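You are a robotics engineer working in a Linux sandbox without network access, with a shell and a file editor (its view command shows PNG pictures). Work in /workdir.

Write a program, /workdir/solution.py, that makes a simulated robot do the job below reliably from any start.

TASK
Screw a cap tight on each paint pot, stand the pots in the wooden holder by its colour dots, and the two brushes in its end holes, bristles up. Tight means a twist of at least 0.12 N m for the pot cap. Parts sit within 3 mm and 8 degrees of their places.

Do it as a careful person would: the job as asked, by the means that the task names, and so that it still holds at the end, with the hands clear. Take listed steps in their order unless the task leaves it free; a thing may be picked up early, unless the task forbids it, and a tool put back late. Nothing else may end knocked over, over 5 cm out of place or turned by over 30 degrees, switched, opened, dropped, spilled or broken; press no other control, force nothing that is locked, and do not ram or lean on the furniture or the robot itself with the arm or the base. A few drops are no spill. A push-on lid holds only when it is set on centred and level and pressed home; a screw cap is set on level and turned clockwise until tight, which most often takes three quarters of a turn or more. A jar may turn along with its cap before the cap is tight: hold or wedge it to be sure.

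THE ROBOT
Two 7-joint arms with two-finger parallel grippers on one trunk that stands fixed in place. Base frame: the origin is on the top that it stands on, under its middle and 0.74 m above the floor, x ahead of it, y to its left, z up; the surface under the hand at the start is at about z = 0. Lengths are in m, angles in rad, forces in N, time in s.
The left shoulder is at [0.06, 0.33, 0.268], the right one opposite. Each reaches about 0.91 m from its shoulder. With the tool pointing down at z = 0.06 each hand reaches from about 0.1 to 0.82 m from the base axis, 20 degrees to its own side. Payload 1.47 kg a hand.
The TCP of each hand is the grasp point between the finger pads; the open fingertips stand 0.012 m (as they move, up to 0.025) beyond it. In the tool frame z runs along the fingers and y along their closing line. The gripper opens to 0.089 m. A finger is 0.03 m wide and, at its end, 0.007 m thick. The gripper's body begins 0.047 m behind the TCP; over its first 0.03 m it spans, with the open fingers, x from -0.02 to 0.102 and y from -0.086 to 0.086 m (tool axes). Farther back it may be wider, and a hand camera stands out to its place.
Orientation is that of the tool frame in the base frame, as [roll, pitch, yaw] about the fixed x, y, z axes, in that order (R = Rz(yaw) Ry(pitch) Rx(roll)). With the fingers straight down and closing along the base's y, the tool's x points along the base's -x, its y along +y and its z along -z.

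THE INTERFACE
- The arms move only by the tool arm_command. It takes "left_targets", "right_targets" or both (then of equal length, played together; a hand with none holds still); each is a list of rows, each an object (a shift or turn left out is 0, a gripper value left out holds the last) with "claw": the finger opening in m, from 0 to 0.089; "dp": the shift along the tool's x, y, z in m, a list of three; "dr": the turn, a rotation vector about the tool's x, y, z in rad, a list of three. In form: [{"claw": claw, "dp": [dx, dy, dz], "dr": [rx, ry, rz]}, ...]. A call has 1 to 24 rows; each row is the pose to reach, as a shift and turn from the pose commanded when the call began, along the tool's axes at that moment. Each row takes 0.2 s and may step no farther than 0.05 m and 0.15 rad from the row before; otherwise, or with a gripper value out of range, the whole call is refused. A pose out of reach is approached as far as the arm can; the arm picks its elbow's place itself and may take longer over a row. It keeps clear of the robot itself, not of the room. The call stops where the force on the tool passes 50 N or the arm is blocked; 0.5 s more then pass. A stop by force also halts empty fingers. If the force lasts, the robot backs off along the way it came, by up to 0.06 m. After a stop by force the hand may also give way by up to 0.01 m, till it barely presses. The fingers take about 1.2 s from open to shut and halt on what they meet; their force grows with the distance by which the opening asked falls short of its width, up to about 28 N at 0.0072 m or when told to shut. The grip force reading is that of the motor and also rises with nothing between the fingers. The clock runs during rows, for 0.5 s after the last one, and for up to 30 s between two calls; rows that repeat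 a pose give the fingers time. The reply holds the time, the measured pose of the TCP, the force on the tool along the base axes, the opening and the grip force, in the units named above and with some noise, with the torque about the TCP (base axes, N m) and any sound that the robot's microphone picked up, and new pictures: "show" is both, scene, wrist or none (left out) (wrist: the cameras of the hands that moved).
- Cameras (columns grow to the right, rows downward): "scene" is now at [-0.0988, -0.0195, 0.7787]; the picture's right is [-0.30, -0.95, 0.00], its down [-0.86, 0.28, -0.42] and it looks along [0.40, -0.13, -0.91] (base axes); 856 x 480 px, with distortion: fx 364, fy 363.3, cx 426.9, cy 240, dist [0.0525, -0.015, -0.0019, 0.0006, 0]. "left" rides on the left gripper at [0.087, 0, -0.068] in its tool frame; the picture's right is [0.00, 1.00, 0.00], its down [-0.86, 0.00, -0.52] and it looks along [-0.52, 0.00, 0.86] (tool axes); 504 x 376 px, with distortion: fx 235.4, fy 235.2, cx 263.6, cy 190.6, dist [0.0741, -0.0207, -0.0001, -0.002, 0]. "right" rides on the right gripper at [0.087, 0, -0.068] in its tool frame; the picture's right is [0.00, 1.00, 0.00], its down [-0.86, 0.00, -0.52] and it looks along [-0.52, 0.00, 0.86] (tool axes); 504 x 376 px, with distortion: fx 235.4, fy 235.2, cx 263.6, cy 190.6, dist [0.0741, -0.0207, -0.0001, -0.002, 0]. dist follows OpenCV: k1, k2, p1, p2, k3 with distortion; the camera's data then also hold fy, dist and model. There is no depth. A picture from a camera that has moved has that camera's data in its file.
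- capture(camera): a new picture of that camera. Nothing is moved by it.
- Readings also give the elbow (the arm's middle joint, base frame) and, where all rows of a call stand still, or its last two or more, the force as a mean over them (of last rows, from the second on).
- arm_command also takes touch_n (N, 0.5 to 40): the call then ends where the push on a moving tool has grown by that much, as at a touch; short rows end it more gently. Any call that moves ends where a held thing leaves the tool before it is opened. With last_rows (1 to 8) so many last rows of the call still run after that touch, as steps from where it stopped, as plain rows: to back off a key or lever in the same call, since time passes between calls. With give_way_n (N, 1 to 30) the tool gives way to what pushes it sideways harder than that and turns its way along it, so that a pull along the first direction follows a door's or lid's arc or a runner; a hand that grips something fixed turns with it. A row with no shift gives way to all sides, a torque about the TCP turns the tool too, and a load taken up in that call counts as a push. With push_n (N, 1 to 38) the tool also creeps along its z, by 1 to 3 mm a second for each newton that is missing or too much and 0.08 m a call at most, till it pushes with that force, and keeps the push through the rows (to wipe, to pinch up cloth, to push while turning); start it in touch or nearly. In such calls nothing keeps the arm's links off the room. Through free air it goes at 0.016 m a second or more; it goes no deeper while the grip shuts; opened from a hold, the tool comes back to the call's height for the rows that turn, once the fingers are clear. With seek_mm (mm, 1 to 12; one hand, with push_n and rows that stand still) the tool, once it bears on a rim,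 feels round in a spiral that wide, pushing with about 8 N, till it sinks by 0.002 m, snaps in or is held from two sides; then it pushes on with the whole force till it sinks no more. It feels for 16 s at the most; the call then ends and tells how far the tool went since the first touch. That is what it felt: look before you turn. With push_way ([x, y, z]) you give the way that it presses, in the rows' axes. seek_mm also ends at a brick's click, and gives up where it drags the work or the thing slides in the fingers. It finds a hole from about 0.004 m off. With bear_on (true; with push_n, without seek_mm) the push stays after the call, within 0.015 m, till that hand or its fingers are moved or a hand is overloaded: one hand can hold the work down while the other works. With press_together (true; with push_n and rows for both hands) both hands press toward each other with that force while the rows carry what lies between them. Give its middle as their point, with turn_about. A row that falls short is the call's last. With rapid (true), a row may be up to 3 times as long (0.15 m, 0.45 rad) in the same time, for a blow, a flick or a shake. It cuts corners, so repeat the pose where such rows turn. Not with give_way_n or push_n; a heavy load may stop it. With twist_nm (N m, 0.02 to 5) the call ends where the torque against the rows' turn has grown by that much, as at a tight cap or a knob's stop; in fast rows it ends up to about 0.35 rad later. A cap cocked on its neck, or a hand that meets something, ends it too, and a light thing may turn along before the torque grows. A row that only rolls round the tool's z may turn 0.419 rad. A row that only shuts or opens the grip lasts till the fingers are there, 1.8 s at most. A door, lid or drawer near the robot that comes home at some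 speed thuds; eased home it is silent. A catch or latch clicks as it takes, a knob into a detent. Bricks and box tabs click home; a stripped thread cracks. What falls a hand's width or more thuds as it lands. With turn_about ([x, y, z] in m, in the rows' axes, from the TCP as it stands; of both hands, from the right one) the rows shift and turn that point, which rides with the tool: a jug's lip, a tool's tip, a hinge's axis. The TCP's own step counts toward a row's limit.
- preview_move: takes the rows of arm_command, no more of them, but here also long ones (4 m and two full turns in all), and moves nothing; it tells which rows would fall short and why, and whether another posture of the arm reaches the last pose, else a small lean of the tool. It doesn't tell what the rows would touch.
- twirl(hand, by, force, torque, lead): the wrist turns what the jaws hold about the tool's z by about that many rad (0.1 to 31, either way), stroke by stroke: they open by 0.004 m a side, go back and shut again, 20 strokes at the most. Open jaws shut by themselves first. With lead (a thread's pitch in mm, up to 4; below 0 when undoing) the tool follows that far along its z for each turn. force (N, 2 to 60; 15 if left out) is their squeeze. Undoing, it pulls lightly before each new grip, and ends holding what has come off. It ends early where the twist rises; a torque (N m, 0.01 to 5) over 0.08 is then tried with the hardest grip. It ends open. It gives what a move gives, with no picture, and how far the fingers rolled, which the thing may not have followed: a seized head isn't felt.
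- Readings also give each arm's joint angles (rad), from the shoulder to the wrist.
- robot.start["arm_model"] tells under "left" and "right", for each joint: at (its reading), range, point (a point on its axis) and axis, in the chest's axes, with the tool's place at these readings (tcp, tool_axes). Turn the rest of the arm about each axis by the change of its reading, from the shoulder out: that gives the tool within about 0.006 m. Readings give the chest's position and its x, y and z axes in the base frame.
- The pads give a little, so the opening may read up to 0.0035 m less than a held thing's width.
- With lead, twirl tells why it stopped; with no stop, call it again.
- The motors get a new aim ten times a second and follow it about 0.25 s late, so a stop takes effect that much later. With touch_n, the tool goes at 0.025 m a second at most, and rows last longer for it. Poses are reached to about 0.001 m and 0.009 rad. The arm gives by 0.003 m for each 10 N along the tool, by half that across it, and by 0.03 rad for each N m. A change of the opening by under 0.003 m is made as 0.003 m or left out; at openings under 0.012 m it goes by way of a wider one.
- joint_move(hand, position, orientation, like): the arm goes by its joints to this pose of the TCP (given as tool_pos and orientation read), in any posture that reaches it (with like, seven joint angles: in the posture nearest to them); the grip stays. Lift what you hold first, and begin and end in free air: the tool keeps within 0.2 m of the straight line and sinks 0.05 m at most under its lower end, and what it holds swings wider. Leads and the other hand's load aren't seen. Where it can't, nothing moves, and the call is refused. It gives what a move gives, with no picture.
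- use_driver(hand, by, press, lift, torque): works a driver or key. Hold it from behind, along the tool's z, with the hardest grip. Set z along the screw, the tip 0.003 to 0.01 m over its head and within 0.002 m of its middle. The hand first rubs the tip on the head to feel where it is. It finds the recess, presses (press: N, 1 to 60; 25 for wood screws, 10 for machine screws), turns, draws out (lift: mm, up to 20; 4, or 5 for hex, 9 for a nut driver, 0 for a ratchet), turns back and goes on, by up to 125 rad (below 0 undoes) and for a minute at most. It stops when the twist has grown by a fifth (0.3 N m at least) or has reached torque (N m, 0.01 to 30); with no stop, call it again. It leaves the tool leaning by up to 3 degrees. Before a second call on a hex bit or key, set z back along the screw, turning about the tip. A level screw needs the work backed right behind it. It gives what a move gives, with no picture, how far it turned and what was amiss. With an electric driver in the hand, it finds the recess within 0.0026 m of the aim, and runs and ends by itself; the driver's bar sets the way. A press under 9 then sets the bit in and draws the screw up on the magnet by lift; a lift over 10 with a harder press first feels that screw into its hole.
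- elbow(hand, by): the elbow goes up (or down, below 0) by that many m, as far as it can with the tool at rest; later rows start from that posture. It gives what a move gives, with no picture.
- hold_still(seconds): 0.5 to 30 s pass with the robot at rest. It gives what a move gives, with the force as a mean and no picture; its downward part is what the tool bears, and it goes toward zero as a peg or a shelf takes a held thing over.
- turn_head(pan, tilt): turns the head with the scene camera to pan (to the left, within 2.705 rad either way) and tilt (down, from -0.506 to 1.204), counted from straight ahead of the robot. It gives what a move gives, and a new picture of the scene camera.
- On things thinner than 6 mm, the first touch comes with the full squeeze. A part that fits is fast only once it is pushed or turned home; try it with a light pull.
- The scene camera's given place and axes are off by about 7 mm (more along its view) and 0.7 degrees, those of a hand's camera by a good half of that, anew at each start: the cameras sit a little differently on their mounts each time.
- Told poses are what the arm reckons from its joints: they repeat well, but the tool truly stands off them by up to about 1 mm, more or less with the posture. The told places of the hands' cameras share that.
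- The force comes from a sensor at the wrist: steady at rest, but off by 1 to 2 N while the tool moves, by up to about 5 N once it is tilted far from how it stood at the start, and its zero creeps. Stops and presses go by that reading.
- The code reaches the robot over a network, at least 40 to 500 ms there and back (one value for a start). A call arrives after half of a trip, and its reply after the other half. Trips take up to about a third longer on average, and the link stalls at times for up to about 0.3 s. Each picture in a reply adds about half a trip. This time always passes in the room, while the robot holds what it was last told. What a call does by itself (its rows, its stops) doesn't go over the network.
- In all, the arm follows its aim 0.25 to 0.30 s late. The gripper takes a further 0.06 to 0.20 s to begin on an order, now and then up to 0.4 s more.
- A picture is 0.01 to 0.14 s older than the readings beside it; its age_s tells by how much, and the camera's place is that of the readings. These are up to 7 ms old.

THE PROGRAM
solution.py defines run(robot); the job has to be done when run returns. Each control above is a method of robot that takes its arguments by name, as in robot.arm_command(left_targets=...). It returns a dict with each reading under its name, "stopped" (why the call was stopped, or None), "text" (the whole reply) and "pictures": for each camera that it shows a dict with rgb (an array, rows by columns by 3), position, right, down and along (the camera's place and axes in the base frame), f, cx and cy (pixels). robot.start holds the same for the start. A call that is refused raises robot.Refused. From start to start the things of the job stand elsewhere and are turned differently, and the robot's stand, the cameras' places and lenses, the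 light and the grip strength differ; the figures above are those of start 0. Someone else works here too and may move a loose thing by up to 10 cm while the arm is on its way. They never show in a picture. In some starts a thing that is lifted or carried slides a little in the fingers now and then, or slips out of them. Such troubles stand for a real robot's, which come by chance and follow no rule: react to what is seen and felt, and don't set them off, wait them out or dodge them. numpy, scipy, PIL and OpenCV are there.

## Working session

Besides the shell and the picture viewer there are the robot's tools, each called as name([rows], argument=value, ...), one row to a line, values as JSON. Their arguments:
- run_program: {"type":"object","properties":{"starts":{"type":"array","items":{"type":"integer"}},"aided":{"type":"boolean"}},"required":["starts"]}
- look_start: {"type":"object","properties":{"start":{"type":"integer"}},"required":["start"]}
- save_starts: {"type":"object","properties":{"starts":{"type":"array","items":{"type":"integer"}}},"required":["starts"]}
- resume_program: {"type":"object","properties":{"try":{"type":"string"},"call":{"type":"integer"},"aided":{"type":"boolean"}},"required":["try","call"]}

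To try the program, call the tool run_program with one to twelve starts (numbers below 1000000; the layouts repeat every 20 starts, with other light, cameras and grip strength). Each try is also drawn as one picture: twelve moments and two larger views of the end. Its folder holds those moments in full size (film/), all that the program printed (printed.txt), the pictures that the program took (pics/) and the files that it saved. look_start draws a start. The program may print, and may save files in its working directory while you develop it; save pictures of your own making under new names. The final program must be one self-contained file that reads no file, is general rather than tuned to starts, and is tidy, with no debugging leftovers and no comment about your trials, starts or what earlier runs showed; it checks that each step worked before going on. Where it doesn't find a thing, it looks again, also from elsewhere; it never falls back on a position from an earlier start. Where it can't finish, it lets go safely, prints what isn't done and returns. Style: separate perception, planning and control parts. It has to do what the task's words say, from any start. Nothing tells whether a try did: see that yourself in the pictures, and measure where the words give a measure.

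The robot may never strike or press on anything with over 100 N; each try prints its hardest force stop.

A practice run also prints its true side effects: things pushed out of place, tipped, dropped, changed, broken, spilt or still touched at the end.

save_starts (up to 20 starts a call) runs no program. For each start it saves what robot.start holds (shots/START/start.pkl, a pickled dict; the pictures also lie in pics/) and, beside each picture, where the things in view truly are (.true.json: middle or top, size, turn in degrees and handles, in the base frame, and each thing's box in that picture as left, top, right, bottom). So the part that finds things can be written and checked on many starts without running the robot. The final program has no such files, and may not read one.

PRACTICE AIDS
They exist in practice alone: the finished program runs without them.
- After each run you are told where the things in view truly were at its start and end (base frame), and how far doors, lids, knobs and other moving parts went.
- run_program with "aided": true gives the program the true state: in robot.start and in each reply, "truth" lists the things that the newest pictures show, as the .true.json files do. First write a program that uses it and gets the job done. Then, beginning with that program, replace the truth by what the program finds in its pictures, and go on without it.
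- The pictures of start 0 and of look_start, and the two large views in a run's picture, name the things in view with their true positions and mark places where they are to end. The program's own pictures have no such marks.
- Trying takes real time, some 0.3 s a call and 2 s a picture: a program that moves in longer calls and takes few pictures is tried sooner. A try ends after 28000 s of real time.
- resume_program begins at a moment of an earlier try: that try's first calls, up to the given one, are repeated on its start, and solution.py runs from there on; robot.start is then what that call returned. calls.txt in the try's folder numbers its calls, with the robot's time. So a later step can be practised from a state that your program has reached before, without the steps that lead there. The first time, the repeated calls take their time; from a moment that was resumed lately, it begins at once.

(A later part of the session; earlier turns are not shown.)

```bash
cd /workdir && cat src/j_job.py
```

```text
class Job:
    """Works through the task's steps in their order, and starts from a fresh survey after any setback."""

    TRIES = 6                # for one step
    PATIENCE = 24            # setbacks in all

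    def __init__(self, robot):
        self.worker = Worker(robot)
        self.world = self.worker.world
        self.tight = set()       # paints whose cap was felt to be tight
        self.tries = Counter()

    def run(self):
        troubled = False
        for _ in range(self.PATIENCE):
            step = "look at the kit"
            try:
                if troubled:
                    self.worker.recover()
                troubled = False
                self.worker.survey()
                self.tight &= {pot.name for pot in self.world.things if pot.stage}
                if self.next_step() is None:
                    break
                while (todo := self.next_step()) is not None:
                    step, action = todo
                    self.tries[step] += 1
                    print(step)
                    action()
            except Exception as setback:        # whatever went wrong, the hands must end empty and clear
                print(f"setback while trying to {step}: {setback}")
                troubled = True
        self.finish()

    def steps(self):
        """What is left to do, in order, as (name, action); the action is None while a thing for it is missing."""
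        world = self.world
        pots = {paint: next(iter(world.named(paint)), None) for paint in world.holder.paints}
        for cap in world.named("cap"):
            if cap not in world.handy_caps():
                yield "lay a fallen or cocked cap flat", partial(self.lay_flat, cap)
        for paint, pot in pots.items():
            if not pot or pot.stage == Stage.OPEN:
                yield f"cap the {paint} pot", pot and world.handy_caps() and partial(self.cap, pot)
            if paint not in self.tight:
                yield f"tighten the {paint} pot", pot and pot.stage and partial(self.tighten, pot)
        for (paint, pot), socket in zip(pots.items(), SOCKETS):
            seat = Seat.in_holder(world.holder, socket)
            if not (pot and seat.holds(pot)):
                ready = pot and paint in self.tight
                yield f"stand the {paint} pot in the holder", ready and partial(self.stand, pot, seat)
        seats = [Seat.in_holder(world.holder, hole) for hole in END_HOLES]
        loose = [brush for brush in world.named("brush") if not any(seat.holds(brush) for seat in seats)]
        for end, seat in zip(("first", "second"), seats):
            if not any(seat.holds(brush) for brush in world.named("brush")):
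                brush = min(loose, key=lambda brush: norm(brush.pose.pos - seat.pose_for(BRUSH).pos), default=None)
                yield f"stand a brush in the {end} end hole", brush and partial(self.stand, brush, seat)

    def next_step(self):
        return next(((name, action) for name, action in self.steps() if action and self.tries[name] < self.TRIES), None)

    def make_ready(self, pot):
        """Moves a pot that does not stand where a hand can turn its cap."""
        for _ in range(4):
            if pot.pose.tilt > 0.15 or (pot.stage != Stage.CAPPED and not can(self.worker.planner.screwing, pot)):
                self.worker.set_aside(pot)

    def lay_flat(self, cap):
        self.worker.set_aside(cap)
        self.worker.survey()

    def cap(self, pot):
        self.make_ready(pot)
        caps = self.world.handy_caps()
        pots = [other for other in self.world.things if other.stage == Stage.OPEN]
        distances = np.array([[norm(cap.pose.pos - other.pose.pos) for cap in caps] for other in pots])
        pairs = dict(zip(*linear_sum_assignment(distances ** 2)))
        cap = caps[pairs.get(pots.index(pot), distances[pots.index(pot)].argmin())]
        self.worker.move_thing(cap, Seat.on_pot(pot))
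        self.world.things.remove(cap)
        pot.restage(Stage.CAPPED)

    def tighten(self, pot):
        self.make_ready(pot)
        self.worker.screw_tight(pot)
        self.tight.add(pot.name)

    def stand(self, thing, seat):
        self.worker.move_thing(thing, seat)

    def finish(self):
        try:
            self.worker.recover()
        except Setback as setback:
            print(f"the hands could not be parked: {setback}")
        left = [name for name, _ in self.steps()] if self.world.holder else ["the whole job"]
        print("not done: " + "; ".join(left) if left else "all done")


def run(robot):
    Job(robot).run()
```

```bash
cd /workdir && cat src/e_world.py
```

```text
@dataclass(eq=False)
class Thing:
    """A cap, a brush, or a pot, which goes by the name of its paint."""
    name: str
    pose: Pose = None
    stage: Stage = None

    def __str__(self):
        return f"{self.name} pot" if self.name in PAINTS else self.name

    @property
    def shape(self):
        return POTS[self.name, self.stage] if self.name in PAINTS else CAP if self.name == "cap" else BRUSH

    @property
    def foot(self):
        return self.pose.pos - self.shape.length / 2 * self.pose.z

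    @property
    def solid(self):
        return Solid(self.pose, (self.shape.radius, self.shape.radius, self.shape.length / 2), cylinder=True)

    @property
    def cap(self):
        """The cap of a capped pot."""
        return Thing("cap", self.pose.shifted((self.shape.length - CAP.length) / 2 * self.pose.z))

    def restage(self, stage):
        foot, self.stage = self.foot, stage
        self.pose = self.pose.shifted(foot - self.foot)


@dataclass
class Seat:
    """A place for a thing: where its foot goes, in the frame of the host, how far under a rim that is, and its axis."""
    host: object
    foot: np.ndarray
    depth: float = 0.0
    axis: tuple = (0.0, 0.0, 1.0)

    @staticmethod
    def in_holder(holder, hole):
        return Seat(holder, hole - HOLE_DEPTH * UP, HOLE_DEPTH)

    @staticmethod
    def on_pot(pot):
        return Seat(pot, (pot.shape.length / 2 - NECK_DEPTH) * UP, NECK_DEPTH)

    def pose_for(self, shape):
        axis = np.array(self.axis)
        return Pose.along(self.host.pose.place(self.foot) + shape.length / 2 * axis, axis)

    def holds(self, thing):
        """A pot that is sunk in a socket has no play, so an offset to the side is mostly an error of measurement."""
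        sideways = 1.0 if thing.shape is BRUSH else 0.6
        offset = (thing.pose.pos - self.pose_for(thing.shape).pos) * [sideways, sideways, 1.0]
        return norm(offset) < 0.003 and thing.pose.tilt < math.radians(7)


def tint_of(rgb):
    """Red and blue against green, on a scale that hardly changes with the light."""
    return np.log((rgb[..., [0, 2]] + 8) / (rgb[..., [1]] + 8))


def paint_misfits(views, pot):
    """For each paint, how far the tint of a pot's body is from it; sheen and shade may make the body paler."""
    points, normals = pot.shape.skin[pot.name]
    points, normals = pot.pose.place(points), unit(normals @ pot.pose.axes.T)
    tints = []
    for view in views:
        shown = view.shows(points) & (np.sum(normals * unit(view.pos - points), 1) > 0.4)
        if pot.stage:
            shown &= ~pot.cap.solid.hides(view.pos, points)
        tints += list(tint_of(view.sample(view.project(points))[shown]))
    tint, paler = np.median(tints or [(0.0, 0.0)], 0), np.linspace(0.6, 1.0, 9)[:, None]
    return {paint: np.hypot(*(paler * tint_of(np.array(rgb)) - tint).T).min() for paint, rgb in PAINTS.items()}


def right_way_round(views, pose):
    """A cap's pose with the axis towards its closed end. At the open end the inside is darker than the rim."""
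    hollow = 0.0
    for view in views:
        facing = unit(view.pos - pose.pos) @ pose.z
        end = np.sign(facing) * CAP.length / 2 * UP
        rim, inside = (pose.place(end + radius * spokes(24)) for radius in (0.0152, 0.0115))
        shown = view.shows(rim)
        if abs(facing) > 0.4 and shown.mean() > 0.5:
            bright, dark = (view.sample(view.project(points))[shown, 0] + 1 for points in (rim, inside))
            hollow += np.sign(facing) * np.clip(np.median(bright / dark) - 1.1, -0.2, 0.2)
    return Pose.along(pose.pos, -pose.z if hollow > 0 else pose.z)


def colour_spots(view, colour, grid):
    """The points of a level grid round which the picture shows the most of a colour, best first."""
    image = cv2.GaussianBlur(view.like(colour, grid) * view.shows(grid).astype(np.float32), (0, 0), 1.5)
    peaks = (image == cv2.dilate(image, np.ones((9, 9)))) & (image > 0.4)
    return grid[peaks][np.argsort(-image[peaks])][:12]


def likely_pose(views, view, kind, spot):
    """The way of standing or lying near a spot in one picture that the colours agree with best; None if none."""
    shape, steps = kind.shape, np.arange(-0.015, 0.016, 0.003)
    standing = [level_pose(x, y, 0.0) for x, y in itertools.product(steps, steps)]
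    on_head = [Pose.along(pose.pos, -UP) for pose in standing]
    lying = [Pose.along(along * way + across * np.cross(UP, way), way)
             for way in spokes(48 if shape is BRUSH else 16) for across in (-0.004, 0.0, 0.004)
             for along in np.arange(-0.4 * shape.length, 0.4 * shape.length, 0.006)]
    guesses = []
    for poses, bonus in [(standing, 0.05), (lying, 0.0)] + [(on_head, -0.05)] * (kind.stage == Stage.SCREWED):
        lowest = shape.reach_down(poses[0].z)
        centres, axes = stacked(poses)
        centres += view.slide(spot, MAT_TOP + lowest + 0.004)
        match = shape.match(view, centres, axes)[0]
        if match.max() > 0.45:
            best = match.argmax()
            heights = lowest + np.arange(0.0, 0.06, 0.003)
            poses = [Pose(centre, axes[best]) for centre in view.slide(centres[best], heights)]
            guesses += zip(shape.agreement(views, poses) + bonus - 0.5 * heights, poses)
    return max(guesses, key=lambda guess: guess[0])[1] if guesses else None


class World:
    """What is known about the kit."""

    def __init__(self):
        self.mat = self.holder = None
        self.things = []
        self.rests = []          # the blocks on which the brushes lay

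    def named(self, name):
        return [thing for thing in self.things if thing.name == name]

    def handy_caps(self):
        """The loose caps that lie with their open end down, and not on a pot."""
        return [cap for cap in self.named("cap") if cap.pose.tilt < 1.0 and cap.pose.pos[2] < HOLDER_TOP + CAP.length]

    def missing(self):
        capped = sum(bool(thing.stage) for thing in self.things)
        return len(self.things) + capped < 2 * len(PAINTS) + len(END_HOLES)

    def solids(self, without=()):
        """Everything that stands on the mat and the table."""
        return [item.solid for item in (self.holder, *self.things) if item not in without] + [self.mat.leaflet]

    def ground_gap(self, points):
        return np.minimum(points[..., 2], self.mat.solid.distance(points))

    def floor_under(self, point):
        if self.holder.solid.distance(at_height(point, MAT_TOP)) < 1e-4:
            holes = self.holder.pose.place(np.r_[SOCKETS, END_HOLES])
            return HOLDER_TOP - HOLE_DEPTH * any(apart(point, hole) < 0.004 for hole in holes)
        return MAT_TOP * (self.mat.solid.distance(at_height(point, 0.0)) < 0)

    def seated(self):
        """The things that stand in the holder."""
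        seats = [Seat.in_holder(self.holder, hole) for hole in np.r_[SOCKETS, END_HOLES]]
        return [thing for thing in self.things if any(seat.holds(thing) for seat in seats)]

    def in_the_way(self, thing, seat):
        """The other things that take up the room which a thing needs on a seat."""
        there = Thing(thing.name, seat.pose_for(thing.shape), thing.stage)
        return [other for other in self.things if other not in (thing, seat.host) and any(
            a.solid.distance(b.pose.place(b.shape.hull)).min() < 0.001 for a, b in ((there, other), (other, there)))]

    def shift_holder(self, pose):
        """Takes a new pose for the holder; what stands in it goes along."""
        for thing in self.seated():
            thing.pose = pose @ self.holder.pose.inverse() @ thing.pose
        self.holder.pose = pose

    def take_stock(self, views):
        """Finds all pots, brushes and loose caps anew.

        A pot in the holder hides its paint, so it is known by the socket that it was stood in.
        """
        seated, self.things = [thing for thing in self.seated() if thing.stage], []
        for pot in seated:
            merit, pot.pose = self._judge([view.among(self.solids()) for view in views], pot.shape, pot.pose)
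            if merit > 0.45:
                self.things.append(pot)
        for pot in self._find_pots(views):
            if pot.stage:
                self._part_cocked_cap(views, pot)
        for hole in END_HOLES:
            self._find_brush_in(views, Seat.in_holder(self.holder, hole))
        self._find_more(views, "brush", "green", len(END_HOLES))
        self._find_more(views, "cap", "cap", len(PAINTS) - sum(bool(thing.stage) for thing in self.things))
        resting = [brush for brush in self.named("brush") if abs(brush.pose.pos[2] - REST_HEIGHT) < 0.005]
        self.rests = self.rests or [
            Solid(level_pose(*at_height(brush.foot + along * brush.pose.z, 0.013), azimuth_of(brush.pose.z)),
                  (0.004, 0.014, 0.013)) for brush in resting for along in (0.013, 0.096)]

    def _find_brush_in(self, views, seat):
        """Adds the brush that stands or leans in an end hole, if there is one."""
        views, upright = [view.among(self.solids()) for view in views], seat.pose_for(BRUSH)
        leaning = [upright.turned(0.14 * axis, self.holder.pose.place(seat.foot)) for axis in spokes(12)]
        pose, fit = BRUSH.fit(views, BRUSH.best_of(views, [upright, *leaning]), 0.001, 0.03)
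        if math.sqrt(fit.support * BRUSH.agreement(views, [pose])[0]) > 0.42:
            self.things.append(Thing("brush", pose))

    def _find_pots(self, views):
        """Adds and returns the pots that are not yet known. The paints are dealt out among them all at once."""
        paints, found = [paint for paint in PAINTS if not self.named(paint)], []
        for paint in paints:
            kinds = [Thing(paint, stage=stage) for stage in (Stage.OPEN, Stage.CAPPED, Stage.SCREWED)]
            found += self._search(views, kinds, paint, SOCKETS)
        found, pots = self._distinct(found), []
        screened = [[view.among(self.solids() + [other.solid for _, other in found if other is not pot])
                     for view in views] for _, pot in found]
        costs = np.zeros((len(found), len(paints)))
        for row, ((merit, pot), seen_by) in enumerate(zip(found, screened)):
            misfits = self._misfits(seen_by, pot)
            costs[row] = [min(misfits[paint], 0.4) - merit * (misfits[paint] < 0.4) for paint in paints]
        for row, column in zip(*linear_sum_assignment(costs)):
            if costs[row, column] < 0:
                pots.append(Thing(paints[column], found[row][1].pose, found[row][1].stage))
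        self.things += pots
        return pots

    def _misfits(self, views, pot):
        """How badly each paint suits a pot. A capped pot in a socket hides its paint and goes by the dot beside it."""
        if not pot.stage or self.floor_under(pot.foot) != HOLDER_TOP - HOLE_DEPTH:
            return paint_misfits(views, pot)
        sockets = zip(self.holder.paints, self.holder.pose.place(SOCKETS))
        return {paint: 0.15 if apart(pot.foot, socket) < 0.01 else 0.35 for paint, socket in sockets}

    def _part_cocked_cap(self, views, pot):
        """A cap that sits askew on its pot counts as a loose one."""
        views, cap = [view.among(self.solids(without=[pot])) for view in views], pot.cap.pose
        _, square = CAP.fit(views, cap, (0.001, 0.001, 0.003), 0.0)
        trials = [CAP.fit(views, cap.turned(0.25 * axis), 0.002, 0.2) for axis in spokes(4)]
        pose, askew = max(trials, key=lambda trial: trial[1].support)
        if angle_between(pose.z, cap.z) > 0.15 and askew.support > max(square.support + 0.1, 0.6):
            pot.restage(Stage.OPEN)
            self.things.append(Thing("cap", Pose.along(pose.pos, pose.z)))

    def _find_more(self, views, name, colour, count):
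        """Adds caps or brushes until there are `count` of them."""
        wanted = count - len(self.named(name))
        if wanted > 0:
            self.things += [thing for _, thing in self._distinct(self._search(views, [Thing(name)], colour))[:wanted]]

    def _search(self, views, kinds, colour, holes=()):
        """What may be a thing of one of these kinds, where its colour shows or in a hole, as (merit, thing)."""
        views = [view.among(self.solids()) for view in views]
        grid = self.mat.pose.place(level_grid((-0.45, MAT_SIZE[0] / 2), (-0.45, 0.45), 0.013, 0.003))
        found = []

        def consider(guesses):
            trials = [(*self._judge(views, kind.shape, pose), kind) for kind, pose in guesses if pose]
            if trials:
                merit, pose, kind = max(trials, key=lambda trial: trial[0])
                found.append((merit, Thing(kind.name, pose, kind.stage)))

        for view in views:
            for spot in colour_spots(view, colour, grid):
                sight = view.slide(spot, np.arange(0, 0.16, 0.004))
                if not any(merit > 0.6 and thing.solid.distance(sight).min() < 0.004 for merit, thing in found):
                    consider((kind, likely_pose(views, view, kind, spot)) for kind in kinds)
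        for hole in holes:
            consider((kind, Seat.in_holder(self.holder, hole).pose_for(kind.shape)) for kind in kinds)
        return found

    def _distinct(self, found):
        """The finds that are good and do not lie within a better one or a known thing, best first."""
        kept = []
        for merit, thing in sorted(found, key=lambda item: -item[0]):
            others = self.things + [other for _, other in kept]
            if merit > 0.45 and all(other.solid.distance(thing.pose.pos) > 0.004 for other in others):
                kept.append((merit, thing))
        return kept

    def _judge(self, views, shape, guess):
        """Fits a shape near a guess; returns how well it explains the pictures, and its pose."""
        showing = [view for view in views if shape.match(view, *stacked([guess]))[0][0] > 0.35]
        if not showing or shape.agreement(views, [guess])[0] < 0.45:
            return 0.0, guess
        if shape is BRUSH:
            guess = shape.lengthwise(showing, shape.polished(showing, guess, 0.003, 0.06))
        rough = shape.polished(showing, guess, 0.002, 0.004 / shape.length)
        pose, support = self._settle(showing, shape, rough, guess.tilt)
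        return math.sqrt(support * shape.agreement(views, [pose])[0]), pose

    def _settle(self, views, shape, rough, tilt):
        """The pose near a rough one at which a shape's outline fits, and its support; level poses are favoured."""
        floor = self.floor_under(rough.pos)
        level = []
        if shape is CAP or math.sin(tilt) < 0.3:
            standing = Pose.along(views[0].slide(rough.pos, floor + shape.length / 2), UP if tilt < 2.0 else -UP)
            level.append(shape.fit(views, standing, (0.003, 0.003, 0.0), 0.0))
        for height in (floor + shape.radius, REST_HEIGHT) if shape is BRUSH else ():
            if abs(rough.z[2]) < 0.1 and abs(rough.pos[2] - height) < 0.0045:
                lying = Pose.along(views[0].slide(rough.pos, height), at_height(rough.z, 0.0))
                level.append(shape.fit(views, lying, (0.003, 0.003, 0.0), (0.0, 0.0, 0.1)))
        free = [shape.fit(views, rough, 0.003, 0.15, reaches=(4, 2.5, 1.5))]
        if shape is CAP and max(fit.support for _, fit in level + free) < 0.85:
            free += [shape.fit(views, level_pose(*rough.pos).turned(0.45 * axis), 0.003, 0.2) for axis in spokes(5)]
        trials = []
        for odds, fits in ((1.0, level), (0.9, free)):
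            for pose, fit in fits:
                rests = shape is BRUSH or self._at_rest(shape, pose, views[0].screens)
                trials.append((odds * fit.support * (1.0 if rests else 0.7), pose))
        support, pose = max(trials, key=lambda trial: trial[0])
        return right_way_round(views, pose) if shape is CAP else pose, support

    def _at_rest(self, shape, pose, others):
        """Whether a thing could stay so: it is borne on all sides of its middle and sunk into nothing."""
        if pose.tilt < 1e-3 and self.floor_under(pose.pos) == HOLDER_TOP - HOLE_DEPTH:
            return True
        hull = pose.place(shape.hull)
        gap = np.min([self.ground_gap(hull)] + [solid.distance(hull) for solid in others], 0)
        borne = (hull[gap < 0.002] - pose.pos) @ spokes(12).T
        return bool(gap.min() > -0.003 and np.all(np.max(borne, 0, initial=-1.0) > -0.004))

    def track_holder(self, view, spot, screens):
        """Measures the holder anew in a close picture, most exactly round one spot of it."""
        view = view.among([*self.solids(without=[self.holder]), *screens])
        seen = Holder(self.holder.pose, self.holder.paints)
        if seen.refit([view], 0.003) < 0.5:
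            raise Setback("the holder is not where it was")
        if apart(seen.pose.place(spot), self.holder.pose.place(spot)) < 0.0025:
            seen.pose = self.holder.pose
        seen.centre_on(view, spot)
        self.shift_holder(seen.pose)

    def track(self, view, item, screens=()):
        """Measures a thing anew in a close picture, near where it was."""
        view = view.among([*self.solids(without=[item]), *screens])
        steps = np.arange(-0.012, 0.013, 0.002)
        shifts = np.array([(x, y, 0.0) for x, y in itertools.product(steps, steps)])
        match = item.shape.match(view, *stacked([item.pose.shifted(shift) for shift in shifts]))[0]
        likeliest = shifts[np.argmax(match - 8 * np.linalg.norm(shifts, axis=1))]
        stages = [stage for stage in Stage if stage >= item.stage] if item.stage else [item.stage]
        trials = []
        for stage, shift in itertools.product(stages, [0 * X] + [likeliest] * (norm(likeliest) > 0.0025)):
            seen = Thing(item.name, item.pose.shifted(shift), item.stage)
            seen.restage(stage)
            seen.pose, support = self._settle([view], seen.shape, seen.pose, seen.pose.tilt)
            trials.append((close_merit(view, seen.shape, seen.pose, support), seen))
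        if math.sin(item.pose.tilt) > 0.1:        # one picture tells little about a tilt, so the known one is favoured
            pose, fit = item.shape.fit([view], item.pose, (0.003, 0.003, 0.0), 0.0)
            trials.append((close_merit(view, item.shape, pose, fit.support), Thing(item.name, pose, item.stage)))
        merit, seen = max(trials, key=lambda trial: trial[0])
        if merit < 0.55:
            raise Setback(f"the {item} is not where it was")
        item.pose, item.stage = seen.pose, seen.stage


def close_merit(view, shape, pose, support):
    """How well a pose explains a close picture. Glare can wash the colours out, so the outline counts most."""
    return support * (0.8 + 0.2 * shape.agreement([view], [pose])[0])


def grip_in_view(view, shape, grip, measured):
    """The pose in the tool's frame of the thing between the fingers.

    Edges behind the thing can lead a fit astray, so a grip that has been `measured` is kept while it explains the
    picture about as well. One picture tells little about distance; that changes only if the thing has plainly slid.
    A cap's outline is much the same at any tilt, so it keeps the tilt at which it was taken.
    """
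    def fitted(start, across, distance, tilt):
        sight = unit((view.tool.local(view.pos) - start.pos) * [1, 0, 1])
        axes = view.tool.axes @ np.c_[np.cross(Y, sight), Y, sight]
        aside = min(across, 0.0004)
        shifts, tilts = (across, aside, distance), (12 * aside, tilt, 12 * aside)
        pose, fit = shape.fit([view], view.tool @ start, shifts, tilts, axes)
        found = view.tool.inverse() @ pose
        return close_merit(view, shape, pose, fit.support) - 0.4 * angle_between(found.z, grip.z), found

    may_tilt = shape is not CAP
    kept, _ = fitted(grip, 0.0, 0.0, 0.0)
    merit, near = fitted(grip, 0.003, 0.0, 0.03 * may_tilt)
    trials = [(0.45, grip), (kept + 0.14 * measured, grip), (merit + 0.06, near)]
    if max(kept, merit) < 0.7 or norm(near.pos - grip.pos) > 0.0015:
        pivot, slides = grip.pos + shape.held.mean() * grip.z, np.arange(-0.012, 0.013, 0.002)
        for angle in np.arange(-0.48, 0.49, 0.06) if may_tilt else (0.0,):
            grips = [grip.turned(angle * Y, pivot).shifted([x, 0.0, z]) for x, z in itertools.product(slides, slides)]
            match = shape.match(view, *stacked([view.tool @ other for other in grips]))[0]
            start = grips[np.argmax(match - 10 * np.hypot(*np.meshgrid(slides, slides)).ravel())]
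            trials.append(fitted(start, 0.003, 0.003, 0.05 * may_tilt))
    return max(trials, key=lambda trial: trial[0])[1]
```

```bash
cd /workdir && cat src/i_work.py
```

```text
TIGHT_TWIST = 0.25          # N m, twice what the task asks for
# Offsets at which a close fit is tried in turn; x lies towards the camera, the way it judges worst.
NUDGES = 0.0015 * np.array([0 * X, 0 * X, -X, X, Y, -Y])


class Worker:
    """The skills. Each one checks what it did, and raises Setback if that is not as it should be."""

    def __init__(self, robot):
        self.rig = Rig(robot)
        self.arms = self.rig.arms
        self.world = World()
        self.planner = Planner(robot.start, self.world, self.arms)
        self.calibrated = False
        self.latest = None       # the Reach last made for

    # ----- getting about

    def travel(self, reach, goal=None):
        """Brings an arm to a Reach, or to a goal near it."""
        arm, chain, goal = self.arms[reach.side], self.planner.chains[reach.side], goal or reach.tool
        self.latest = reach
        stops, by_joints = self.planner.route(reach, goal)
        if not by_joints:
            arm.move(*[arm.corrected(pose) for pose in (*chain.poses(filled_in(stops)), goal)])
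            return
        poses = chain.poses(stops)
        if arm.aim.pos[2] < poses[0].pos[2] - 0.003:
            arm.move(poses[0])
        for pose, joints in zip(poses[1:], stops[1:]):
            arm.jump(pose, joints)
        if goal.pos[2] < arm.aim.pos[2] - 0.003:
            arm.move(goal)

    def park(self, side):
        park = self.planner.parks[side]
        if norm(self.arms[side].tool.pos - park.tool.pos) > 0.01 or turn_between(self.arms[side].tool, park.tool) > 0.1:
            self.travel(park)

    def employ(self, reach, goal=None):
        """Parks the other arm and brings this one, empty, to a Reach or to a goal near it."""
        self.park(OTHER[reach.side])
        try:
            self.travel(reach, goal)
        except Setback:
            self.park(reach.side)
            self.travel(reach, goal)
        return self.arms[reach.side]

    # ----- looking

    def survey(self):
        """Looks at the whole kit, with the scene camera and from several sides with the hands' cameras."""
        world = self.world
        for side in self.arms:
            self.park(side)
        scene = self.rig.look() if self.calibrated else self._find_kit()
        views = {side: self._tour(side, self._holder_stops(side)) for side in self.arms}
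        if not self.calibrated:
            scene, views = self._calibrate(scene, views)
        views = [*views["left"], *views["right"]]
        holder = Holder.find(views, world.mat, world.holder.paints)
        if holder is None or holder.refit(views, 0.002) < 0.35:
            raise Setback("the holder was not found")
        world.shift_holder(holder.pose)
        world.take_stock(views + [scene])
        for side in self.arms:
            if world.missing():
                views += self._tour(side, self._outer_stops(side))
                world.take_stock(views + [scene])

    def _find_kit(self):
        for gaze in (None, (0.0, 1.1), (-0.5, 1.0), (0.5, 1.0)):
            if gaze:
                self.rig.call("turn_head", pan=gaze[0], tilt=gaze[1])
            scene = self.rig.look()
            mat = Mat.find([scene])
            holder = mat and Holder.find([scene], mat)
            if holder:
                self.world.mat, self.world.holder = mat, holder
                return scene
        raise Setback("the mat with the holder was not found")

    def _holder_stops(self, side):
        low = 0.21 if self.calibrated else 0.15
        stops = ((0.0, 0.13, 0.21, 0.9), (-0.04, 0.0, low, -0.3), (0.0, 0.12, 0.21, -1.6), (0.02, -0.01, low, -2.9))
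        return [(at_height(self.world.holder.pose.pos + x * X + OUTWARD[side] * y * Y, z), OUTWARD[side] * azimuth)
                for x, y, z, azimuth in stops]

    def _outer_stops(self, side):
        stops = ((-0.2, 0.08, 0.0), (-0.14, 0.22, 0.0), (0.0, 0.27, 1.6), (-0.02, 0.2, -1.6))
        return [(at_height(self.world.mat.pose.place(x * X + OUTWARD[side] * y * Y), 0.24), OUTWARD[side] * azimuth)
                for x, y, azimuth in stops]

    def _tour(self, side, stops):
        views = []
        for point, azimuth in stops:
            reach = self.planner.viewpoint(side, point, azimuth)
            if reach:
                views.append(self.employ(reach).look())
        return views

    def _calibrate(self, scene, views):
        """Finds how the three cameras sit on their mounts; returns the pictures corrected for it."""
        world, rough = self.world, self.world.holder
        for side, arm in self.arms.items():
            mount = hand_camera_mount(views[side], world.mat, rough) if len(views[side]) > 2 else None
            if mount is None:
                raise Setback(f"the {side} hand's camera could not be set against the holder")
            arm.mount, views[side] = mount, [view.remounted(mount) for view in views[side]]
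        close = [*views["left"], *views["right"]]
        mat, holder = Mat.find(close), Holder.find(close, world.mat)
        if not (mat and holder):
            raise Setback("the mat with the holder was not found")
        world.mat, world.holder = mat, holder
        self.rig.scene_mount = scene_camera_mount(scene, [mat, holder], rough.pose.pos - holder.pose.pos)
        self.planner.choose_parks()
        self.calibrated = True
        return scene.remounted(self.rig.scene_mount), views

    def check_load(self, arm):
        """Measures anew how a thing sits in the fingers; returns the picture."""
        view, load = arm.look(), arm.load
        load.grip, load.measured = grip_in_view(view, load.thing.shape, load.grip, load.measured), True
        load.thing.pose = view.tool @ load.grip
        return view

    # ----- taking and placing

    def take(self, thing, plan):
        """Shuts a hand on a thing, after a close look; `plan` gives the Reach for the thing as it is known."""
        reach = plan()
        for _ in range(4):
            tips = reach.tool.place(hand_spheres(reach.opening)[:, :3])[:, 2].min()
            rise = max(SAFE_HEIGHT, thing.pose.pos[2] + thing.shape.reach_down(-thing.pose.z) + 0.02) - tips
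            arm = self.employ(reach, drawn_back(reach.tool, reach.tool.pos[2] + rise))
            arm.open(reach.opening)
            self.world.track(arm.look(), thing)
            self.planner.engaged = reach.side
            last, reach = reach, plan()
            self.planner.engaged = None
            if (reach.side == last.side and abs(reach.opening - last.opening) < 0.001
                    and apart(reach.tool.pos, last.tool.pos) < 0.012 and turn_between(reach.tool, last.tool) < 0.3):
                break
        else:
            raise Setback(f"the {thing} does not stay put")
        goal = arm.corrected(reach.tool)
        arm.move(drawn_back(goal, arm.aim.pos[2] - 0.008))
        if not arm.move(goal, step=0.01, touch_n=3.0) and arm.tool.pos[2] > reach.tool.pos[2] + 0.002:
            raise Setback(f"the fingers met something on the way to the {thing}")
        arm.clasp(thing.shape)
        return arm, reach

    def lift(self, arm, thing):
        """Lifts what the fingers are shut on, and looks how it hangs."""
        grip, mat = arm.tool.inverse() @ thing.pose, self.world.mat
        origin = Seat(mat, mat.pose.local(thing.foot), axis=tuple(thing.pose.z))
        arm.load = Load(thing, grip.shifted(-(grip.pos + thing.shape.held.mean() * grip.z)[1] * Y), origin)
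        self.world.things.remove(thing)
        height = arm.aim.pos[2] + 0.04
        arm.move(drawn_back(arm.aim, height) if thing.shape is CAP else raised(arm.aim, height), step=0.02)
        self.check_load(arm)

    def place(self, arm, seat):
        """Puts the thing in a hand on a seat and lets go of it."""
        thing = arm.load.thing
        for nudge in NUDGES if seat.depth else NUDGES[:2]:
            self.bring_over(arm, seat)
            if self.lower(arm, seat, turn(azimuth_of(arm.tool.axes[:, 0]) * UP) @ nudge):
                break
        else:
            if seat.host is not self.world.holder or not self.feel_in(arm, seat):
                raise Setback(f"the {thing} does not go home")
        thing.pose = seat.pose_for(thing.shape)
        self.world.things.append(thing)
        self.let_go(arm, thing.shape.width + 0.012)

    def seated_tool(self, arm, seat):
        """The tool pose at which the thing in the hand is on the seat."""
        held, target = arm.tool @ arm.load.grip, seat.pose_for(arm.load.thing.shape)
        return arm.tool.turned(swing(held.z, target.z), held.pos).shifted(target.pos - held.pos)

    def bring_over(self, arm, seat):
        """Brings the thing in a hand just over a seat's rim, by pictures that show both."""
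        load, on_mat = arm.load, seat.host is self.world.mat
        for looks in range(8):
            goal = self.seated_tool(arm, seat).shifted((seat.depth + 0.004) * UP)
            off, too_high = apart(goal.pos, arm.tool.pos), arm.tool.pos[2] - goal.pos[2]
            if off > 0.015 or turn_between(goal, arm.tool) > 0.12 or too_high > 0.04:
                self.travel(*self.planner.delivery(arm.side, seat))
            elif looks and (on_mat or (off < 0.002 and abs(too_high) < 0.003)):
                return
            elif looks:
                way = [arm.corrected(pose) for pose in (raised(goal, arm.tool.pos[2] - 0.008), goal)]
                if not arm.move(*way, step=0.005, touch_n=5.0):
                    raise Setback(f"the {load.thing} met something over its place")
            view = self.check_load(arm)
            if seat.host is self.world.holder:
                self.world.track_holder(view, seat.foot, [load.thing.solid])
            elif not on_mat:
                self.world.track(view, seat.host, [load.thing.solid])
        raise Setback(f"the {load.thing} could not be lined up")

    def lower(self, arm, seat, nudge):
        """Lowers the thing until it bears, and tells whether it is home; if not, raises it again."""
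        goal = self.seated_tool(arm, seat).shifted(nudge)
        way = [arm.corrected(goal.shifted(height * UP)) for height in (seat.depth + 0.003, -0.006)]
        push = 8.0 if seat.host is self.world.holder else 4.0        # a pot's chamfer needs a push to guide it in
        touched = not arm.move(*way, step=0.003 if seat.depth else 0.004, touch_n=push)
        if touched and arm.tool.pos[2] < goal.pos[2] + (0.003 if isinstance(seat.host, Thing) else 0.005):
            return True
        arm.move(arm.corrected(raised(arm.tool, goal.pos[2] + seat.depth + 0.004)))
        return False

    def feel_in(self, arm, seat):
        """Finds a hole in the holder by touch, and tells whether the thing is home."""
        self.bring_over(arm, seat)
        goal = self.seated_tool(arm, seat)
        if not arm.move(arm.corrected(goal), step=0.003, touch_n=2.0):
            arm.feel_down()
        return arm.tool.pos[2] < goal.pos[2] + 0.005

    def let_go(self, arm, opening):
        """Opens the fingers and draws them back."""
        arm.open(opening)
        back = arm.aim.shifted(-0.03 * arm.aim.z)
        arm.move(back, back.shifted(0.02 * UP), step=0.02)

    def carry(self, thing, seat):
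        arm, _ = self.take(thing, partial(self.planner.transfer, thing, seat))
        self.lift(arm, thing)
        self.place(arm, seat)

    def set_aside(self, thing):
        self.carry(thing, self.planner.relay(thing))

    def move_thing(self, thing, seat):
        """Takes a thing to a seat; by way of free places on the mat if no hand can do it in one go."""
        for other in self.world.in_the_way(thing, seat):
            self.set_aside(other)
        for _ in range(3):
            if not can(self.planner.transfer, thing, seat):
                self.set_aside(thing)
        self.carry(thing, seat)

    # ----- screwing

    def screw_tight(self, pot):
        """Runs a pot's cap down where the pot stands, then tightens it while the other hand holds the pot."""
        arm = self.run_down(pot)
        self.lift(arm, pot)
        turner = self.planner.vise(arm.side, pot, arm.load.grip)
        self.travel(turner)
        pot.pose = arm.tool @ arm.load.grip
        helper = self.arms[OTHER[arm.side]]
        helper.open(VISE_OPENING)
        self.travel(self.planner.steadying(helper.side, pot.foot, 0.11))
        self.check_load(arm)
        if pot.pose.tilt > 0.1 or apart(pot.pose.pos, arm.tool.pos) > 0.005:
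            raise Setback(f"the {pot} hangs askew in the fingers")
        standoff = helper.aim
        try:
            hold = helper.corrected(self.planner.steadying(helper.side, pot.foot, 0.0).tool)
            helper.move(hold.shifted(-0.05 * hold.z), step=0.02)
            if not helper.move(hold, step=0.01, touch_n=4.0):
                raise Setback(f"the second hand met something on the way to the {pot}")
            self.tighten(pot, arm, helper, turner.sweep)
        finally:
            helper.open(VISE_OPENING)
            helper.move(standoff)
        self.park(helper.side)
        self.place(arm, arm.load.origin)

    @staticmethod
    def stroke(start, sweep, step):
        """Poses that turn the hand clockwise and follow the thread."""
        return [start.turned(-angle * UP).shifted(-angle * THREAD_LEAD * UP)
                for angle in np.linspace(0, sweep, math.ceil(sweep / step) + 1)]

    def run_down(self, pot):
        """Turns a cap, stroke by stroke, until it is seen to be most of the way down; returns the arm that holds it."""
        turned = 0.0
        while turned < 2.5 * math.tau:
            arm, reach = self.take(pot, partial(self.planner.screwing, pot))
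            start, top = arm.aim, arm.tool.pos[2]
            pressing = start.shifted(-0.004 * UP)        # this keeps the pot from turning along
            arm.follow(self.stroke(pressing, reach.sweep, 0.14), twist_nm=TIGHT_TWIST)
            arm.move(Pose(start.pos - (top - arm.tool.pos[2]) * UP, arm.aim.axes))
            if pot.stage >= Stage.NEARLY_DOWN:
                pot.restage(Stage.SCREWED)
                return arm
            self.let_go(arm, reach.opening)
            turned += reach.sweep
        raise Setback(f"the cap of the {pot} does not go down its thread")

    def tighten(self, pot, arm, helper, longest):
        """The helper takes the pot's body; the cap is turned in small steps until both wrists feel the twist."""
        def twists():
            return np.array([arm.twist_about(pot.pose.pos), -helper.twist_about(pot.pose.pos)])

        start, rest = arm.aim, twists()
        helper.clasp(POTS[pot.name, Stage.OPEN])
        for _ in range(50):
            twist, left = min(twists() - rest), longest - turn_between(start, arm.aim)
            if twist >= TIGHT_TWIST:
                return
            if left < 0.1:
                self.take_again(arm, start)
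            else:
                arm.follow(self.stroke(arm.aim, min(0.06 + 0.9 * (TIGHT_TWIST - max(twist, 0.0)), left), 0.06)[1:])
        raise Setback(f"the cap of the {pot} does not come tight")

    @staticmethod
    def take_again(arm, start):
        """Lets go of the cap while the other hand holds the pot, turns back, and takes the cap again."""
        load = arm.load
        arm.open(VISE_OPENING)
        try:
            arm.move(Pose(arm.aim.pos, start.axes))
        finally:
            arm.clasp(CAP)
            arm.load = load

    # ----- after a setback

    def recover(self):
        """Notes what was tried in vain, puts down what a hand still holds, and gets both hands clear."""
        self.planner.engaged = None
        if self.latest:
            self.planner.failed.append(self.latest)
        for arm in sorted(self.arms.values(), key=lambda arm: arm.load is not None):
            if arm.load:
                self.unload(arm)
            self.withdraw(arm)

    def unload(self, arm):
        """Puts a thing down where it was taken, or else on a free place; at worst it is lowered until it touches."""
        shape = arm.load.thing.shape
        seats = [arm.load.origin, *self.planner.free_seats(shape, X if shape is BRUSH else UP)]
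        for seat in seats:
            if arm.load and arm.holds(shape):
                with suppress(Setback):
                    self.place(arm, seat)
        for seat in seats if arm.load and arm.holds(shape) else ():
            with suppress(Setback):
                self.travel(*self.planner.delivery(arm.side, replace(seat, foot=seat.foot + 0.03 * UP)))
                break
        held, arm.load = arm.load and arm.opening > 0.004, None
        if held:
            with suppress(Setback):
                arm.move(Pose(at_height(arm.aim.pos, 0.0), arm.aim.axes), step=0.005, touch_n=3.0)

    def withdraw(self, arm):
        """Parks an empty hand; where no path is found or the arm balks, it first edges away."""
        if arm.shut:
            arm.open(arm.opening + 0.008)
        park = self.planner.parks[arm.side]
        for way in (-arm.tool.z, UP, unit(park.tool.pos - arm.tool.pos), UP):
            if arm.tool.pos[2] > 0.12:
                with suppress(Setback):
                    return self.park(arm.side)
            with suppress(Setback):
                arm.move(arm.aim.shifted(0.05 * way), step=0.01, touch_n=5.0)
        arm.jump(park.tool, park.joints)
```

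```bash
cd /workdir && cat src/g_plan.py
```

```text
# Degrees between the hand and the axis of a cap or pot; the last ones are for one that has fallen on its head.
LEANS = (0, 15, -15, 30, -30, 40, -40, 50, 60, 70, 80, 90, 150, 165, 180, -130, -120)


@dataclass(eq=False)
class Reach:
    """A tool pose that one arm can take."""
    side: str
    tool: Pose
    joints: np.ndarray
    cost: float
    opening: float
    detour: float = 0.0      # the cost of getting there from the arm's present posture
    sweep: float = 0.0       # how far the hand can turn clockwise from there


def cheapest(reaches, what):
    best = min(reaches, key=lambda reach: reach.cost + reach.detour, default=None)
    if best is None or not np.isfinite(best.cost):
        raise Setback(f"there is no way to {what}")
    return best


def can(plan, *arguments):
    """Whether a plan can be made."""
    try:
        plan(*arguments)
    except Setback:
        return False
    return True


def raised(pose, height):
    """The pose, lifted to a height if it is lower."""
    return pose.shifted(max(0.0, height - pose.pos[2]) * UP)


def drawn_back(tool, height):
    """The tool pose, raised to a height: along its own axis, but at 45 degrees if that is flatter."""
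    way = at_height(-tool.z / max(-tool.z[2], norm(tool.z[:2])), 1.0)
    return tool.shifted(max(0.0, height - tool.pos[2]) * way)


def filled_in(postures):
    """Close-set postures along a path on which the joints turn evenly from one posture to the next."""
    legs = zip(postures, postures[1:])
    return np.concatenate([np.linspace(a, b, 2 + int(np.abs(b - a).sum() / 0.06)) for a, b in legs])


class Planner:
    """Chooses hands, grasps and paths. It reads the world and the arms' readings, and moves nothing."""

    def __init__(self, start, world, arms):
        self.world, self.arms = world, arms
        self.chains = {side: Chain(start, side) for side in arms}
        self.failed = []         # reaches that were tried in vain
        self.engaged = None      # the side whose hand already stands over the thing to be taken
        self.parks = {}
        self.choose_parks()

    def choose_parks(self):
        """Where each hand waits: ahead of its shoulder and, once the mat is known, well beside that."""
        for side, chain in self.chains.items():
            beside = OUTWARD[side] * (self.world.mat.pose.pos[1] - chain.shoulder[1]) + 0.46 if self.world.mat else 0.0
            place = chain.shoulder + 0.28 * X + OUTWARD[side] * np.clip(beside, 0.06, 0.24) * Y
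            tool = Pose(at_height(place, 0.25), hand_axes(0.0))
            self.parks[side] = Reach(side, tool, chain.posture([tool])[0][0], 0.0, WIDE_OPEN)

    # ----- clearances

    def gaps(self, side, joints, on_tool, other_joints, without=()):
        """For each posture: the least gap to the ground, and the least gap to anything else."""
        centres, radii = self.chains[side].spheres(joints, on_tool)
        world, other = self.world, self.chains[OTHER[side]]
        if world.mat is None:
            return np.full((2, len(joints)), 1.0)
        gap = np.full(centres.shape[:2], 1.0)
        for solid in world.solids(without) + world.rests + HEAD_POST + other.column:
            gap = np.minimum(gap, solid.distance(centres))
        x, y, z = np.moveaxis(world.mat.pose.local(centres), -1, 0)
        beside = MAT_SIZE[1] / 2 + WALL_BESIDE_MAT
        gap = np.minimum.reduce([gap, MAT_SIZE[0] / 2 - x, y + beside, np.maximum(beside - y, z - 0.15)])
        (others,), other_radii = other.spheres(other_joints[None], np.r_[HAND_BODY, FINGERS_BULK])
        other_radii[-len(FOREARM) - len(UPPER_ARM):] += ARMS_APART
        for centre, radius in zip(others, other_radii):
            gap = np.minimum(gap, np.linalg.norm(centres - centre, axis=-1) - radius)
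        hand = slice(len(on_tool))
        for solid in self.chains[side].column:
            gap[:, hand] = np.minimum(gap[:, hand], solid.distance(centres[:, hand]))
        for index in range(-len(UPPER_ARM), 0):
            to_link = np.linalg.norm(centres[:, hand] - centres[:, [index]], axis=-1) - radii[index]
            gap[:, hand] = np.minimum(gap[:, hand], to_link)
        return (world.ground_gap(centres) - radii).min(1), (gap - radii).min(1)

    def appraise(self, side, tools, opening, without=()):
        """A Reach for each tool pose, which is entered from above; the other arm is taken to be parked."""
        chain, hand = self.chains[side], hand_spheres(opening)
        joints, cost = chain.posture(tools)
        for share in (0.0, 0.2, 0.55, 1.0):
            live = np.flatnonzero(np.isfinite(cost))
            if len(live):
                poses = [drawn_back(tools[i], tools[i].pos[2] + share * (JUMP_HEIGHT - tools[i].pos[2])) for i in live]
                above, reached = chain.solve(poses, joints[live])
                ground, gap = self.gaps(side, above, hand, self.parks[OTHER[side]].joints, without)
                free = reached & np.isfinite(chain.strain(above)) & (ground > 0.001) & (gap > 0.001)
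                cost[live] += np.where(free, 0.7 * ramp(gap, 0.012, 0.0) ** 2, np.inf)
        for old in self.failed:
            pos, axes = stacked(tools)
            near = (old.side == side) * (np.linalg.norm(pos - old.tool.pos, axis=1) < 0.03)
            cost += 0.8 * near * ramp(np.sum(axes * old.tool.axes, (1, 2)), 2.2, 3.0)
        detours = 0.03 * np.abs(joints - self.arms[side].joints).sum(1) + (self.engaged == OTHER[side])
        return [Reach(side, tool, angles, price + (math.pi - tool.tilt), opening, detour)
                for tool, angles, price, detour in zip(tools, joints, cost, detours)]

    # ----- taking and placing

    def grasps(self, thing, deepest):
        """Ways to take a thing at most so far behind the fingertips: (lean against its axis, tool pose, cost)."""
        shape, tip = thing.shape, fingertip(thing.shape.width)
        frame = Pose.along(thing.pose.pos + shape.held.mean() * thing.pose.z, thing.pose.z)
        contacts = np.array([(x, 0.0, tip - depth) for x in (0.0, 0.008, -0.008, 0.011, -0.011, 0.014, -0.014)
                             for depth in (0.009, 0.007, 0.0045, 0.003, 0.0015) if depth <= deepest])
        tips = np.array([(x, side * (shape.width / 2 + out), tip) for side in (1, -1) for out in (0.0, 0.013)
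                         for x in np.linspace(-1, 1, 7) * FINGER_HALF_WIDTH])
        band = np.arange(*(shape.held - shape.held.mean()), 0.0005)
        for lean in np.radians((65, 75) if shape is BRUSH else LEANS):
            line = contacts[:, None] + band[:, None] * hand_axes(0.0, lean)[2]
            on_pad = 0.0005 * np.sum((line[..., 2] < tip) & (np.abs(line[..., 0]) < 0.0135), 1)
            weakness = 2 * ramp(on_pad, 0.013, 0.0) + 40 * np.abs(contacts[:, 0]) + 10 * (contacts[:, 2] - tip + 0.009)
            for azimuth in np.radians(range(0, 360, 15)):
                axes = frame.axes @ hand_axes(azimuth, lean)
                if axes[2, 2] > -math.cos(math.radians(80 if shape is BRUSH else 68)) or abs(axes[2, 1]) > 0.55:
                    continue
                origins = frame.pos - contacts @ axes.T
                points = origins[:, None] + tips @ axes.T
                gap = np.minimum(self.world.ground_gap(points), self.world.holder.solid.distance(points)).min(1)
                if abs(lean) < 2.0:        # it is to be stood on its foot with this grip
                    gap = np.minimum(gap, ((points - thing.foot) @ thing.pose.z).min(1))
                costs = np.where((gap > 0.0015) & (on_pad > 0.004), weakness, np.inf)
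                if np.isfinite(costs.min()):
                    yield lean, Pose(origins[costs.argmin()], axes), costs.min()

    def placings(self, side, shape, grip, seat):
        """Reaches that put a thing, held so, on a seat."""
        target = seat.pose_for(shape).shifted(0.002 * UP * (seat.depth == 0))
        tools = [target.turned(spin * target.z) @ grip.inverse() for spin in np.radians(range(0, 360, 15))]
        without = [seat.host] if isinstance(seat.host, Thing) else []
        return self.appraise(side, tools, shape.width + 0.012, without)

    def delivery(self, side, seat):
        """The best Reach at a seat to which the arm can bring its load, and the tool pose a little above it."""
        load = self.arms[side].load
        reaches = self.placings(side, load.thing.shape, load.grip, seat)
        for reach in sorted(reaches, key=lambda reach: reach.cost + reach.detour)[:6]:
            above = reach.tool.shifted((seat.depth + 0.022) * UP)
            if np.isfinite(reach.cost) and can(self.route, reach, above):
                return reach, above
        raise Setback(f"there is no way to set down the {load.thing}")

    def transfer(self, thing, seat):
        """The best Reach to take a thing with, so that the same hand can put it on a seat.

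        A close fit needs a cap or pot that was measured standing level, and a hand whose camera sees past it.
        """
        choices = []
        for spare, deepest, price in ((0.018, 0.009, 0.0), (0.009, 0.003, 0.4)):        # roomy, then cramped
            grasps = [grasp for grasp in self.grasps(thing, deepest)
                      if not seat.depth or thing.shape is BRUSH or (abs(grasp[0]) < 0.3 and thing.pose.tilt < 0.1)]
            for side in self.arms if grasps else ():
                picks = self.appraise(side, [tool for _, tool, _ in grasps], thing.shape.width + spare, [thing])
                places = {}
                for (lean, tool, weakness), pick in zip(grasps, picks):
                    pick.cost += weakness + price
                    if pick.cost < min((choice.cost + choice.detour for choice in choices), default=np.inf):
                        if lean not in places:
                            places[lean] = self.placings(side, thing.shape, tool.inverse() @ thing.pose, seat)
                        pick.cost += min(place.cost + 0.08 * abs(place.joints[6] - pick.joints[6])
                                         for place in places[lean])
                        choices.append(pick)
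            if any(choice.cost < 1.0 for choice in choices):
                break
        return cheapest(choices, f"move the {thing}")

    def free_seats(self, shape, axis=UP):
        """A few places on the mat with room round them, handiest first."""
        mat = self.world.mat
        middles = mat.pose.place(
            level_grid((0.035 - MAT_SIZE[0] / 2, mat.leaflet_foot - 0.03), (-0.24, 0.24), 0.0, 0.01).reshape(-1, 3))
        middles[:, 2] += shape.reach_down(axis)
        points = middles + np.linspace(-0.5, 0.5, 7)[:, None, None] * shape.length * axis
        room = np.min([solid.distance(points).min(0) for solid in self.world.solids() + self.world.rests], 0)
        awkward = sum(np.abs(np.hypot(*(middles - chain.shoulder).T[:2]) - 0.42) for chain in self.chains.values())
        merit = np.where(room > shape.radius + 0.012, np.minimum(room, 0.06) - 0.1 * awkward, -np.inf)
        for _ in range(4):
            best = middles[merit.argmax()]
            if np.isfinite(merit.max()):
                yield Seat(mat, mat.pose.local(best - shape.length / 2 * axis), axis=tuple(axis))
            merit[np.linalg.norm(middles - best, axis=1) < 0.06] = -np.inf

    def seats_in_reach(self, thing, axes):
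        """Free seats, with one of these axes, to which a thing can be taken."""
        return (seat for axis in axes for seat in self.free_seats(thing.shape, axis) if can(self.transfer, thing, seat))

    def handy_seats(self, thing):
        """Free seats at which a thing ends as it is best taken: a brush lying, a pot upright, a cap flat."""
        if thing.shape is BRUSH:
            return self.seats_in_reach(thing, (X, Y, -Y))
        if thing.shape is CAP and thing.pose.tilt > 1.0:        # let go of aslant, a cap falls flat by itself
            return self.seats_in_reach(thing, [UP, *unit(UP + 0.55 * spokes(6))])
        return self.seats_in_reach(thing, [UP])

    def relay(self, thing):
        """A free seat to take a thing to. One that has fallen over may need several moves to be righted."""
        def ready(seat):
            return any(self.handy_seats(Thing(thing.name, seat.pose_for(thing.shape), thing.stage)))

        on_side = filter(ready, self.seats_in_reach(thing, spokes(8)))
        if thing.pose.tilt > 2.4:
            seats = itertools.chain(on_side, self.seats_in_reach(thing, [-UP]))
        else:
            seats = itertools.chain(self.handy_seats(thing), on_side if thing.pose.tilt > 1.0 else ())
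        for seat in seats:
            return seat
        raise Setback(f"there is no way to move the {thing}")

    # ----- screwing

    def windings(self, side, pos, without, longest):
        """Reaches from which a hand, fingers down round a cap at `pos`, can turn clockwise."""
        step = math.radians(10)
        ring = self.appraise(side, [Pose(pos, hand_axes(-step * i)) for i in range(36)], CAP.width + 0.008, without)
        for first, start in enumerate(ring):
            worst = start.cost
            for count in range(1, int(longest / step) + 1):
                last, now = ring[(first + count - 1) % 36], ring[(first + count) % 36]
                worst = max(worst, now.cost)
                if not np.isfinite(worst) or max(abs(now.joints[6]), abs(last.joints[6])) > WRIST_ROLL:
                    break
                cost = worst + 0.2 * start.cost + longest / (count * step)
                yield Reach(side, start.tool, start.joints, cost, start.opening, start.detour, count * step)

    def screwing(self, pot):
        """The best Reach to screw down the cap of a standing pot from."""
        shape = POTS[pot.name, pot.stage or Stage.CAPPED]
        pos = pot.foot + (shape.length / 2 + shape.held[0] - 0.002 + fingertip(CAP.width)) * UP
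        return cheapest([reach for side in self.arms for reach in self.windings(side, pos, [pot], 3.3)],
                        f"turn the cap of the {pot}")

    def vise(self, side, pot, grip):
        """Where one hand holds a pot by its cap, in the air, so that the other can take its body from the side."""
        for height in (0.16, 0.19, 0.22):
            foot = np.array([0.27, 0.05 * OUTWARD[side], height])
            if np.isfinite(self.steadying(OTHER[side], foot, 0.0).cost):
                pos = foot + (grip.pos[2] + pot.shape.length / 2) * UP
                return cheapest(self.windings(side, pos, [], 1.6), f"hold up the {pot}")
        raise Setback(f"there is no room to tighten the {pot}")

    def steadying(self, side, foot, back):
        """The Reach that takes a pot's body from the side, below the other hand's fingers, or stands `back` from it."""
        axes = hand_axes(OUTWARD[side] * math.pi / 2, math.radians(-80))
        tool = Pose(foot + 0.010 * UP - (0.012 + back) * axes[:, 2], axes)
        return self.appraise(side, [tool], VISE_OPENING)[0]

    # ----- looking and travelling

    def viewpoint(self, side, point, azimuth):
        """The Reach, fingers down over a point, with the camera near an azimuth; None if there is none."""
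        offsets = (0.0, 0.3, -0.3, 0.6, -0.6)
        reaches = self.appraise(side, [Pose(point, hand_axes(azimuth + offset)) for offset in offsets], WIDE_OPEN)
        return next((reach for reach in reaches if reach.cost < 1.5), None)

    def route(self, reach, goal):
        """A clear path that rises, swings over, and comes down to a goal near a Reach.

        Returns the postures of the swing, between which the joints turn evenly, and whether the change
        of posture is so big that it is to be made by the joints.
        """
        side = reach.side
        arm, chain = self.arms[side], self.chains[side]
        far = np.abs(arm.joints - reach.joints).max() > 0.7
        by_joints = (far and not arm.load) or angle_between(arm.tool.z, goal.z) > 0.8
        lowest = JUMP_HEIGHT if by_joints else (SAFE_HEIGHT + arm.hang()) * (apart(arm.tool.pos, goal.pos) > 0.03)
        on_tool = hand_spheres(arm.opening)
        if arm.load:
            on_tool = np.r_[on_tool, load_spheres(arm.load.thing.shape, arm.load.grip)]

        def gaps(postures):
            return np.minimum(*self.gaps(side, filled_in(postures), on_tool, self.arms[OTHER[side]].joints))

        start, end = chain.solve([arm.tool, goal], [arm.joints, reach.joints])[0]
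        heights = [lowest] + [height for height in np.arange(0.11, 0.33, 0.035) if height > lowest]
        trials = []
        for detour, height in itertools.product((None, 0 * X, -0.05 * X, 0.05 * X), heights):
            ends = [drawn_back(arm.tool, height), drawn_back(goal, height)]
            (first,), up = chain.solve(ends[:1], [arm.joints], free_elbow=True)
            (last,), over = chain.solve(ends[1:], [end])
            stops, midway = [first, last], True
            if detour is not None:
                middle = Pose((ends[0].pos + ends[1].pos) / 2 + detour, chain.poses([(first + last) / 2])[0].axes)
                (via,), midway = chain.solve([middle], [(first + last) / 2])
                stops.insert(1, via)
            if up and over and midway:
                rise, across, descent = (gaps(leg) for leg in ([start, first], stops, [last, end]))
                if rise.min() > min(0.002, rise[0]) - 0.001 and descent.min() > 0.0:
                    if across.min() > 0.012:
                        return stops, by_joints
                    trials.append((across.min(), stops))
        widest = max((gap for gap, _ in trials), default=0.0)
        if widest < 0.0005:
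            raise Setback("there is no clear path")
        return next(stops for gap, stops in trials if gap > widest - 0.002), by_joints
```

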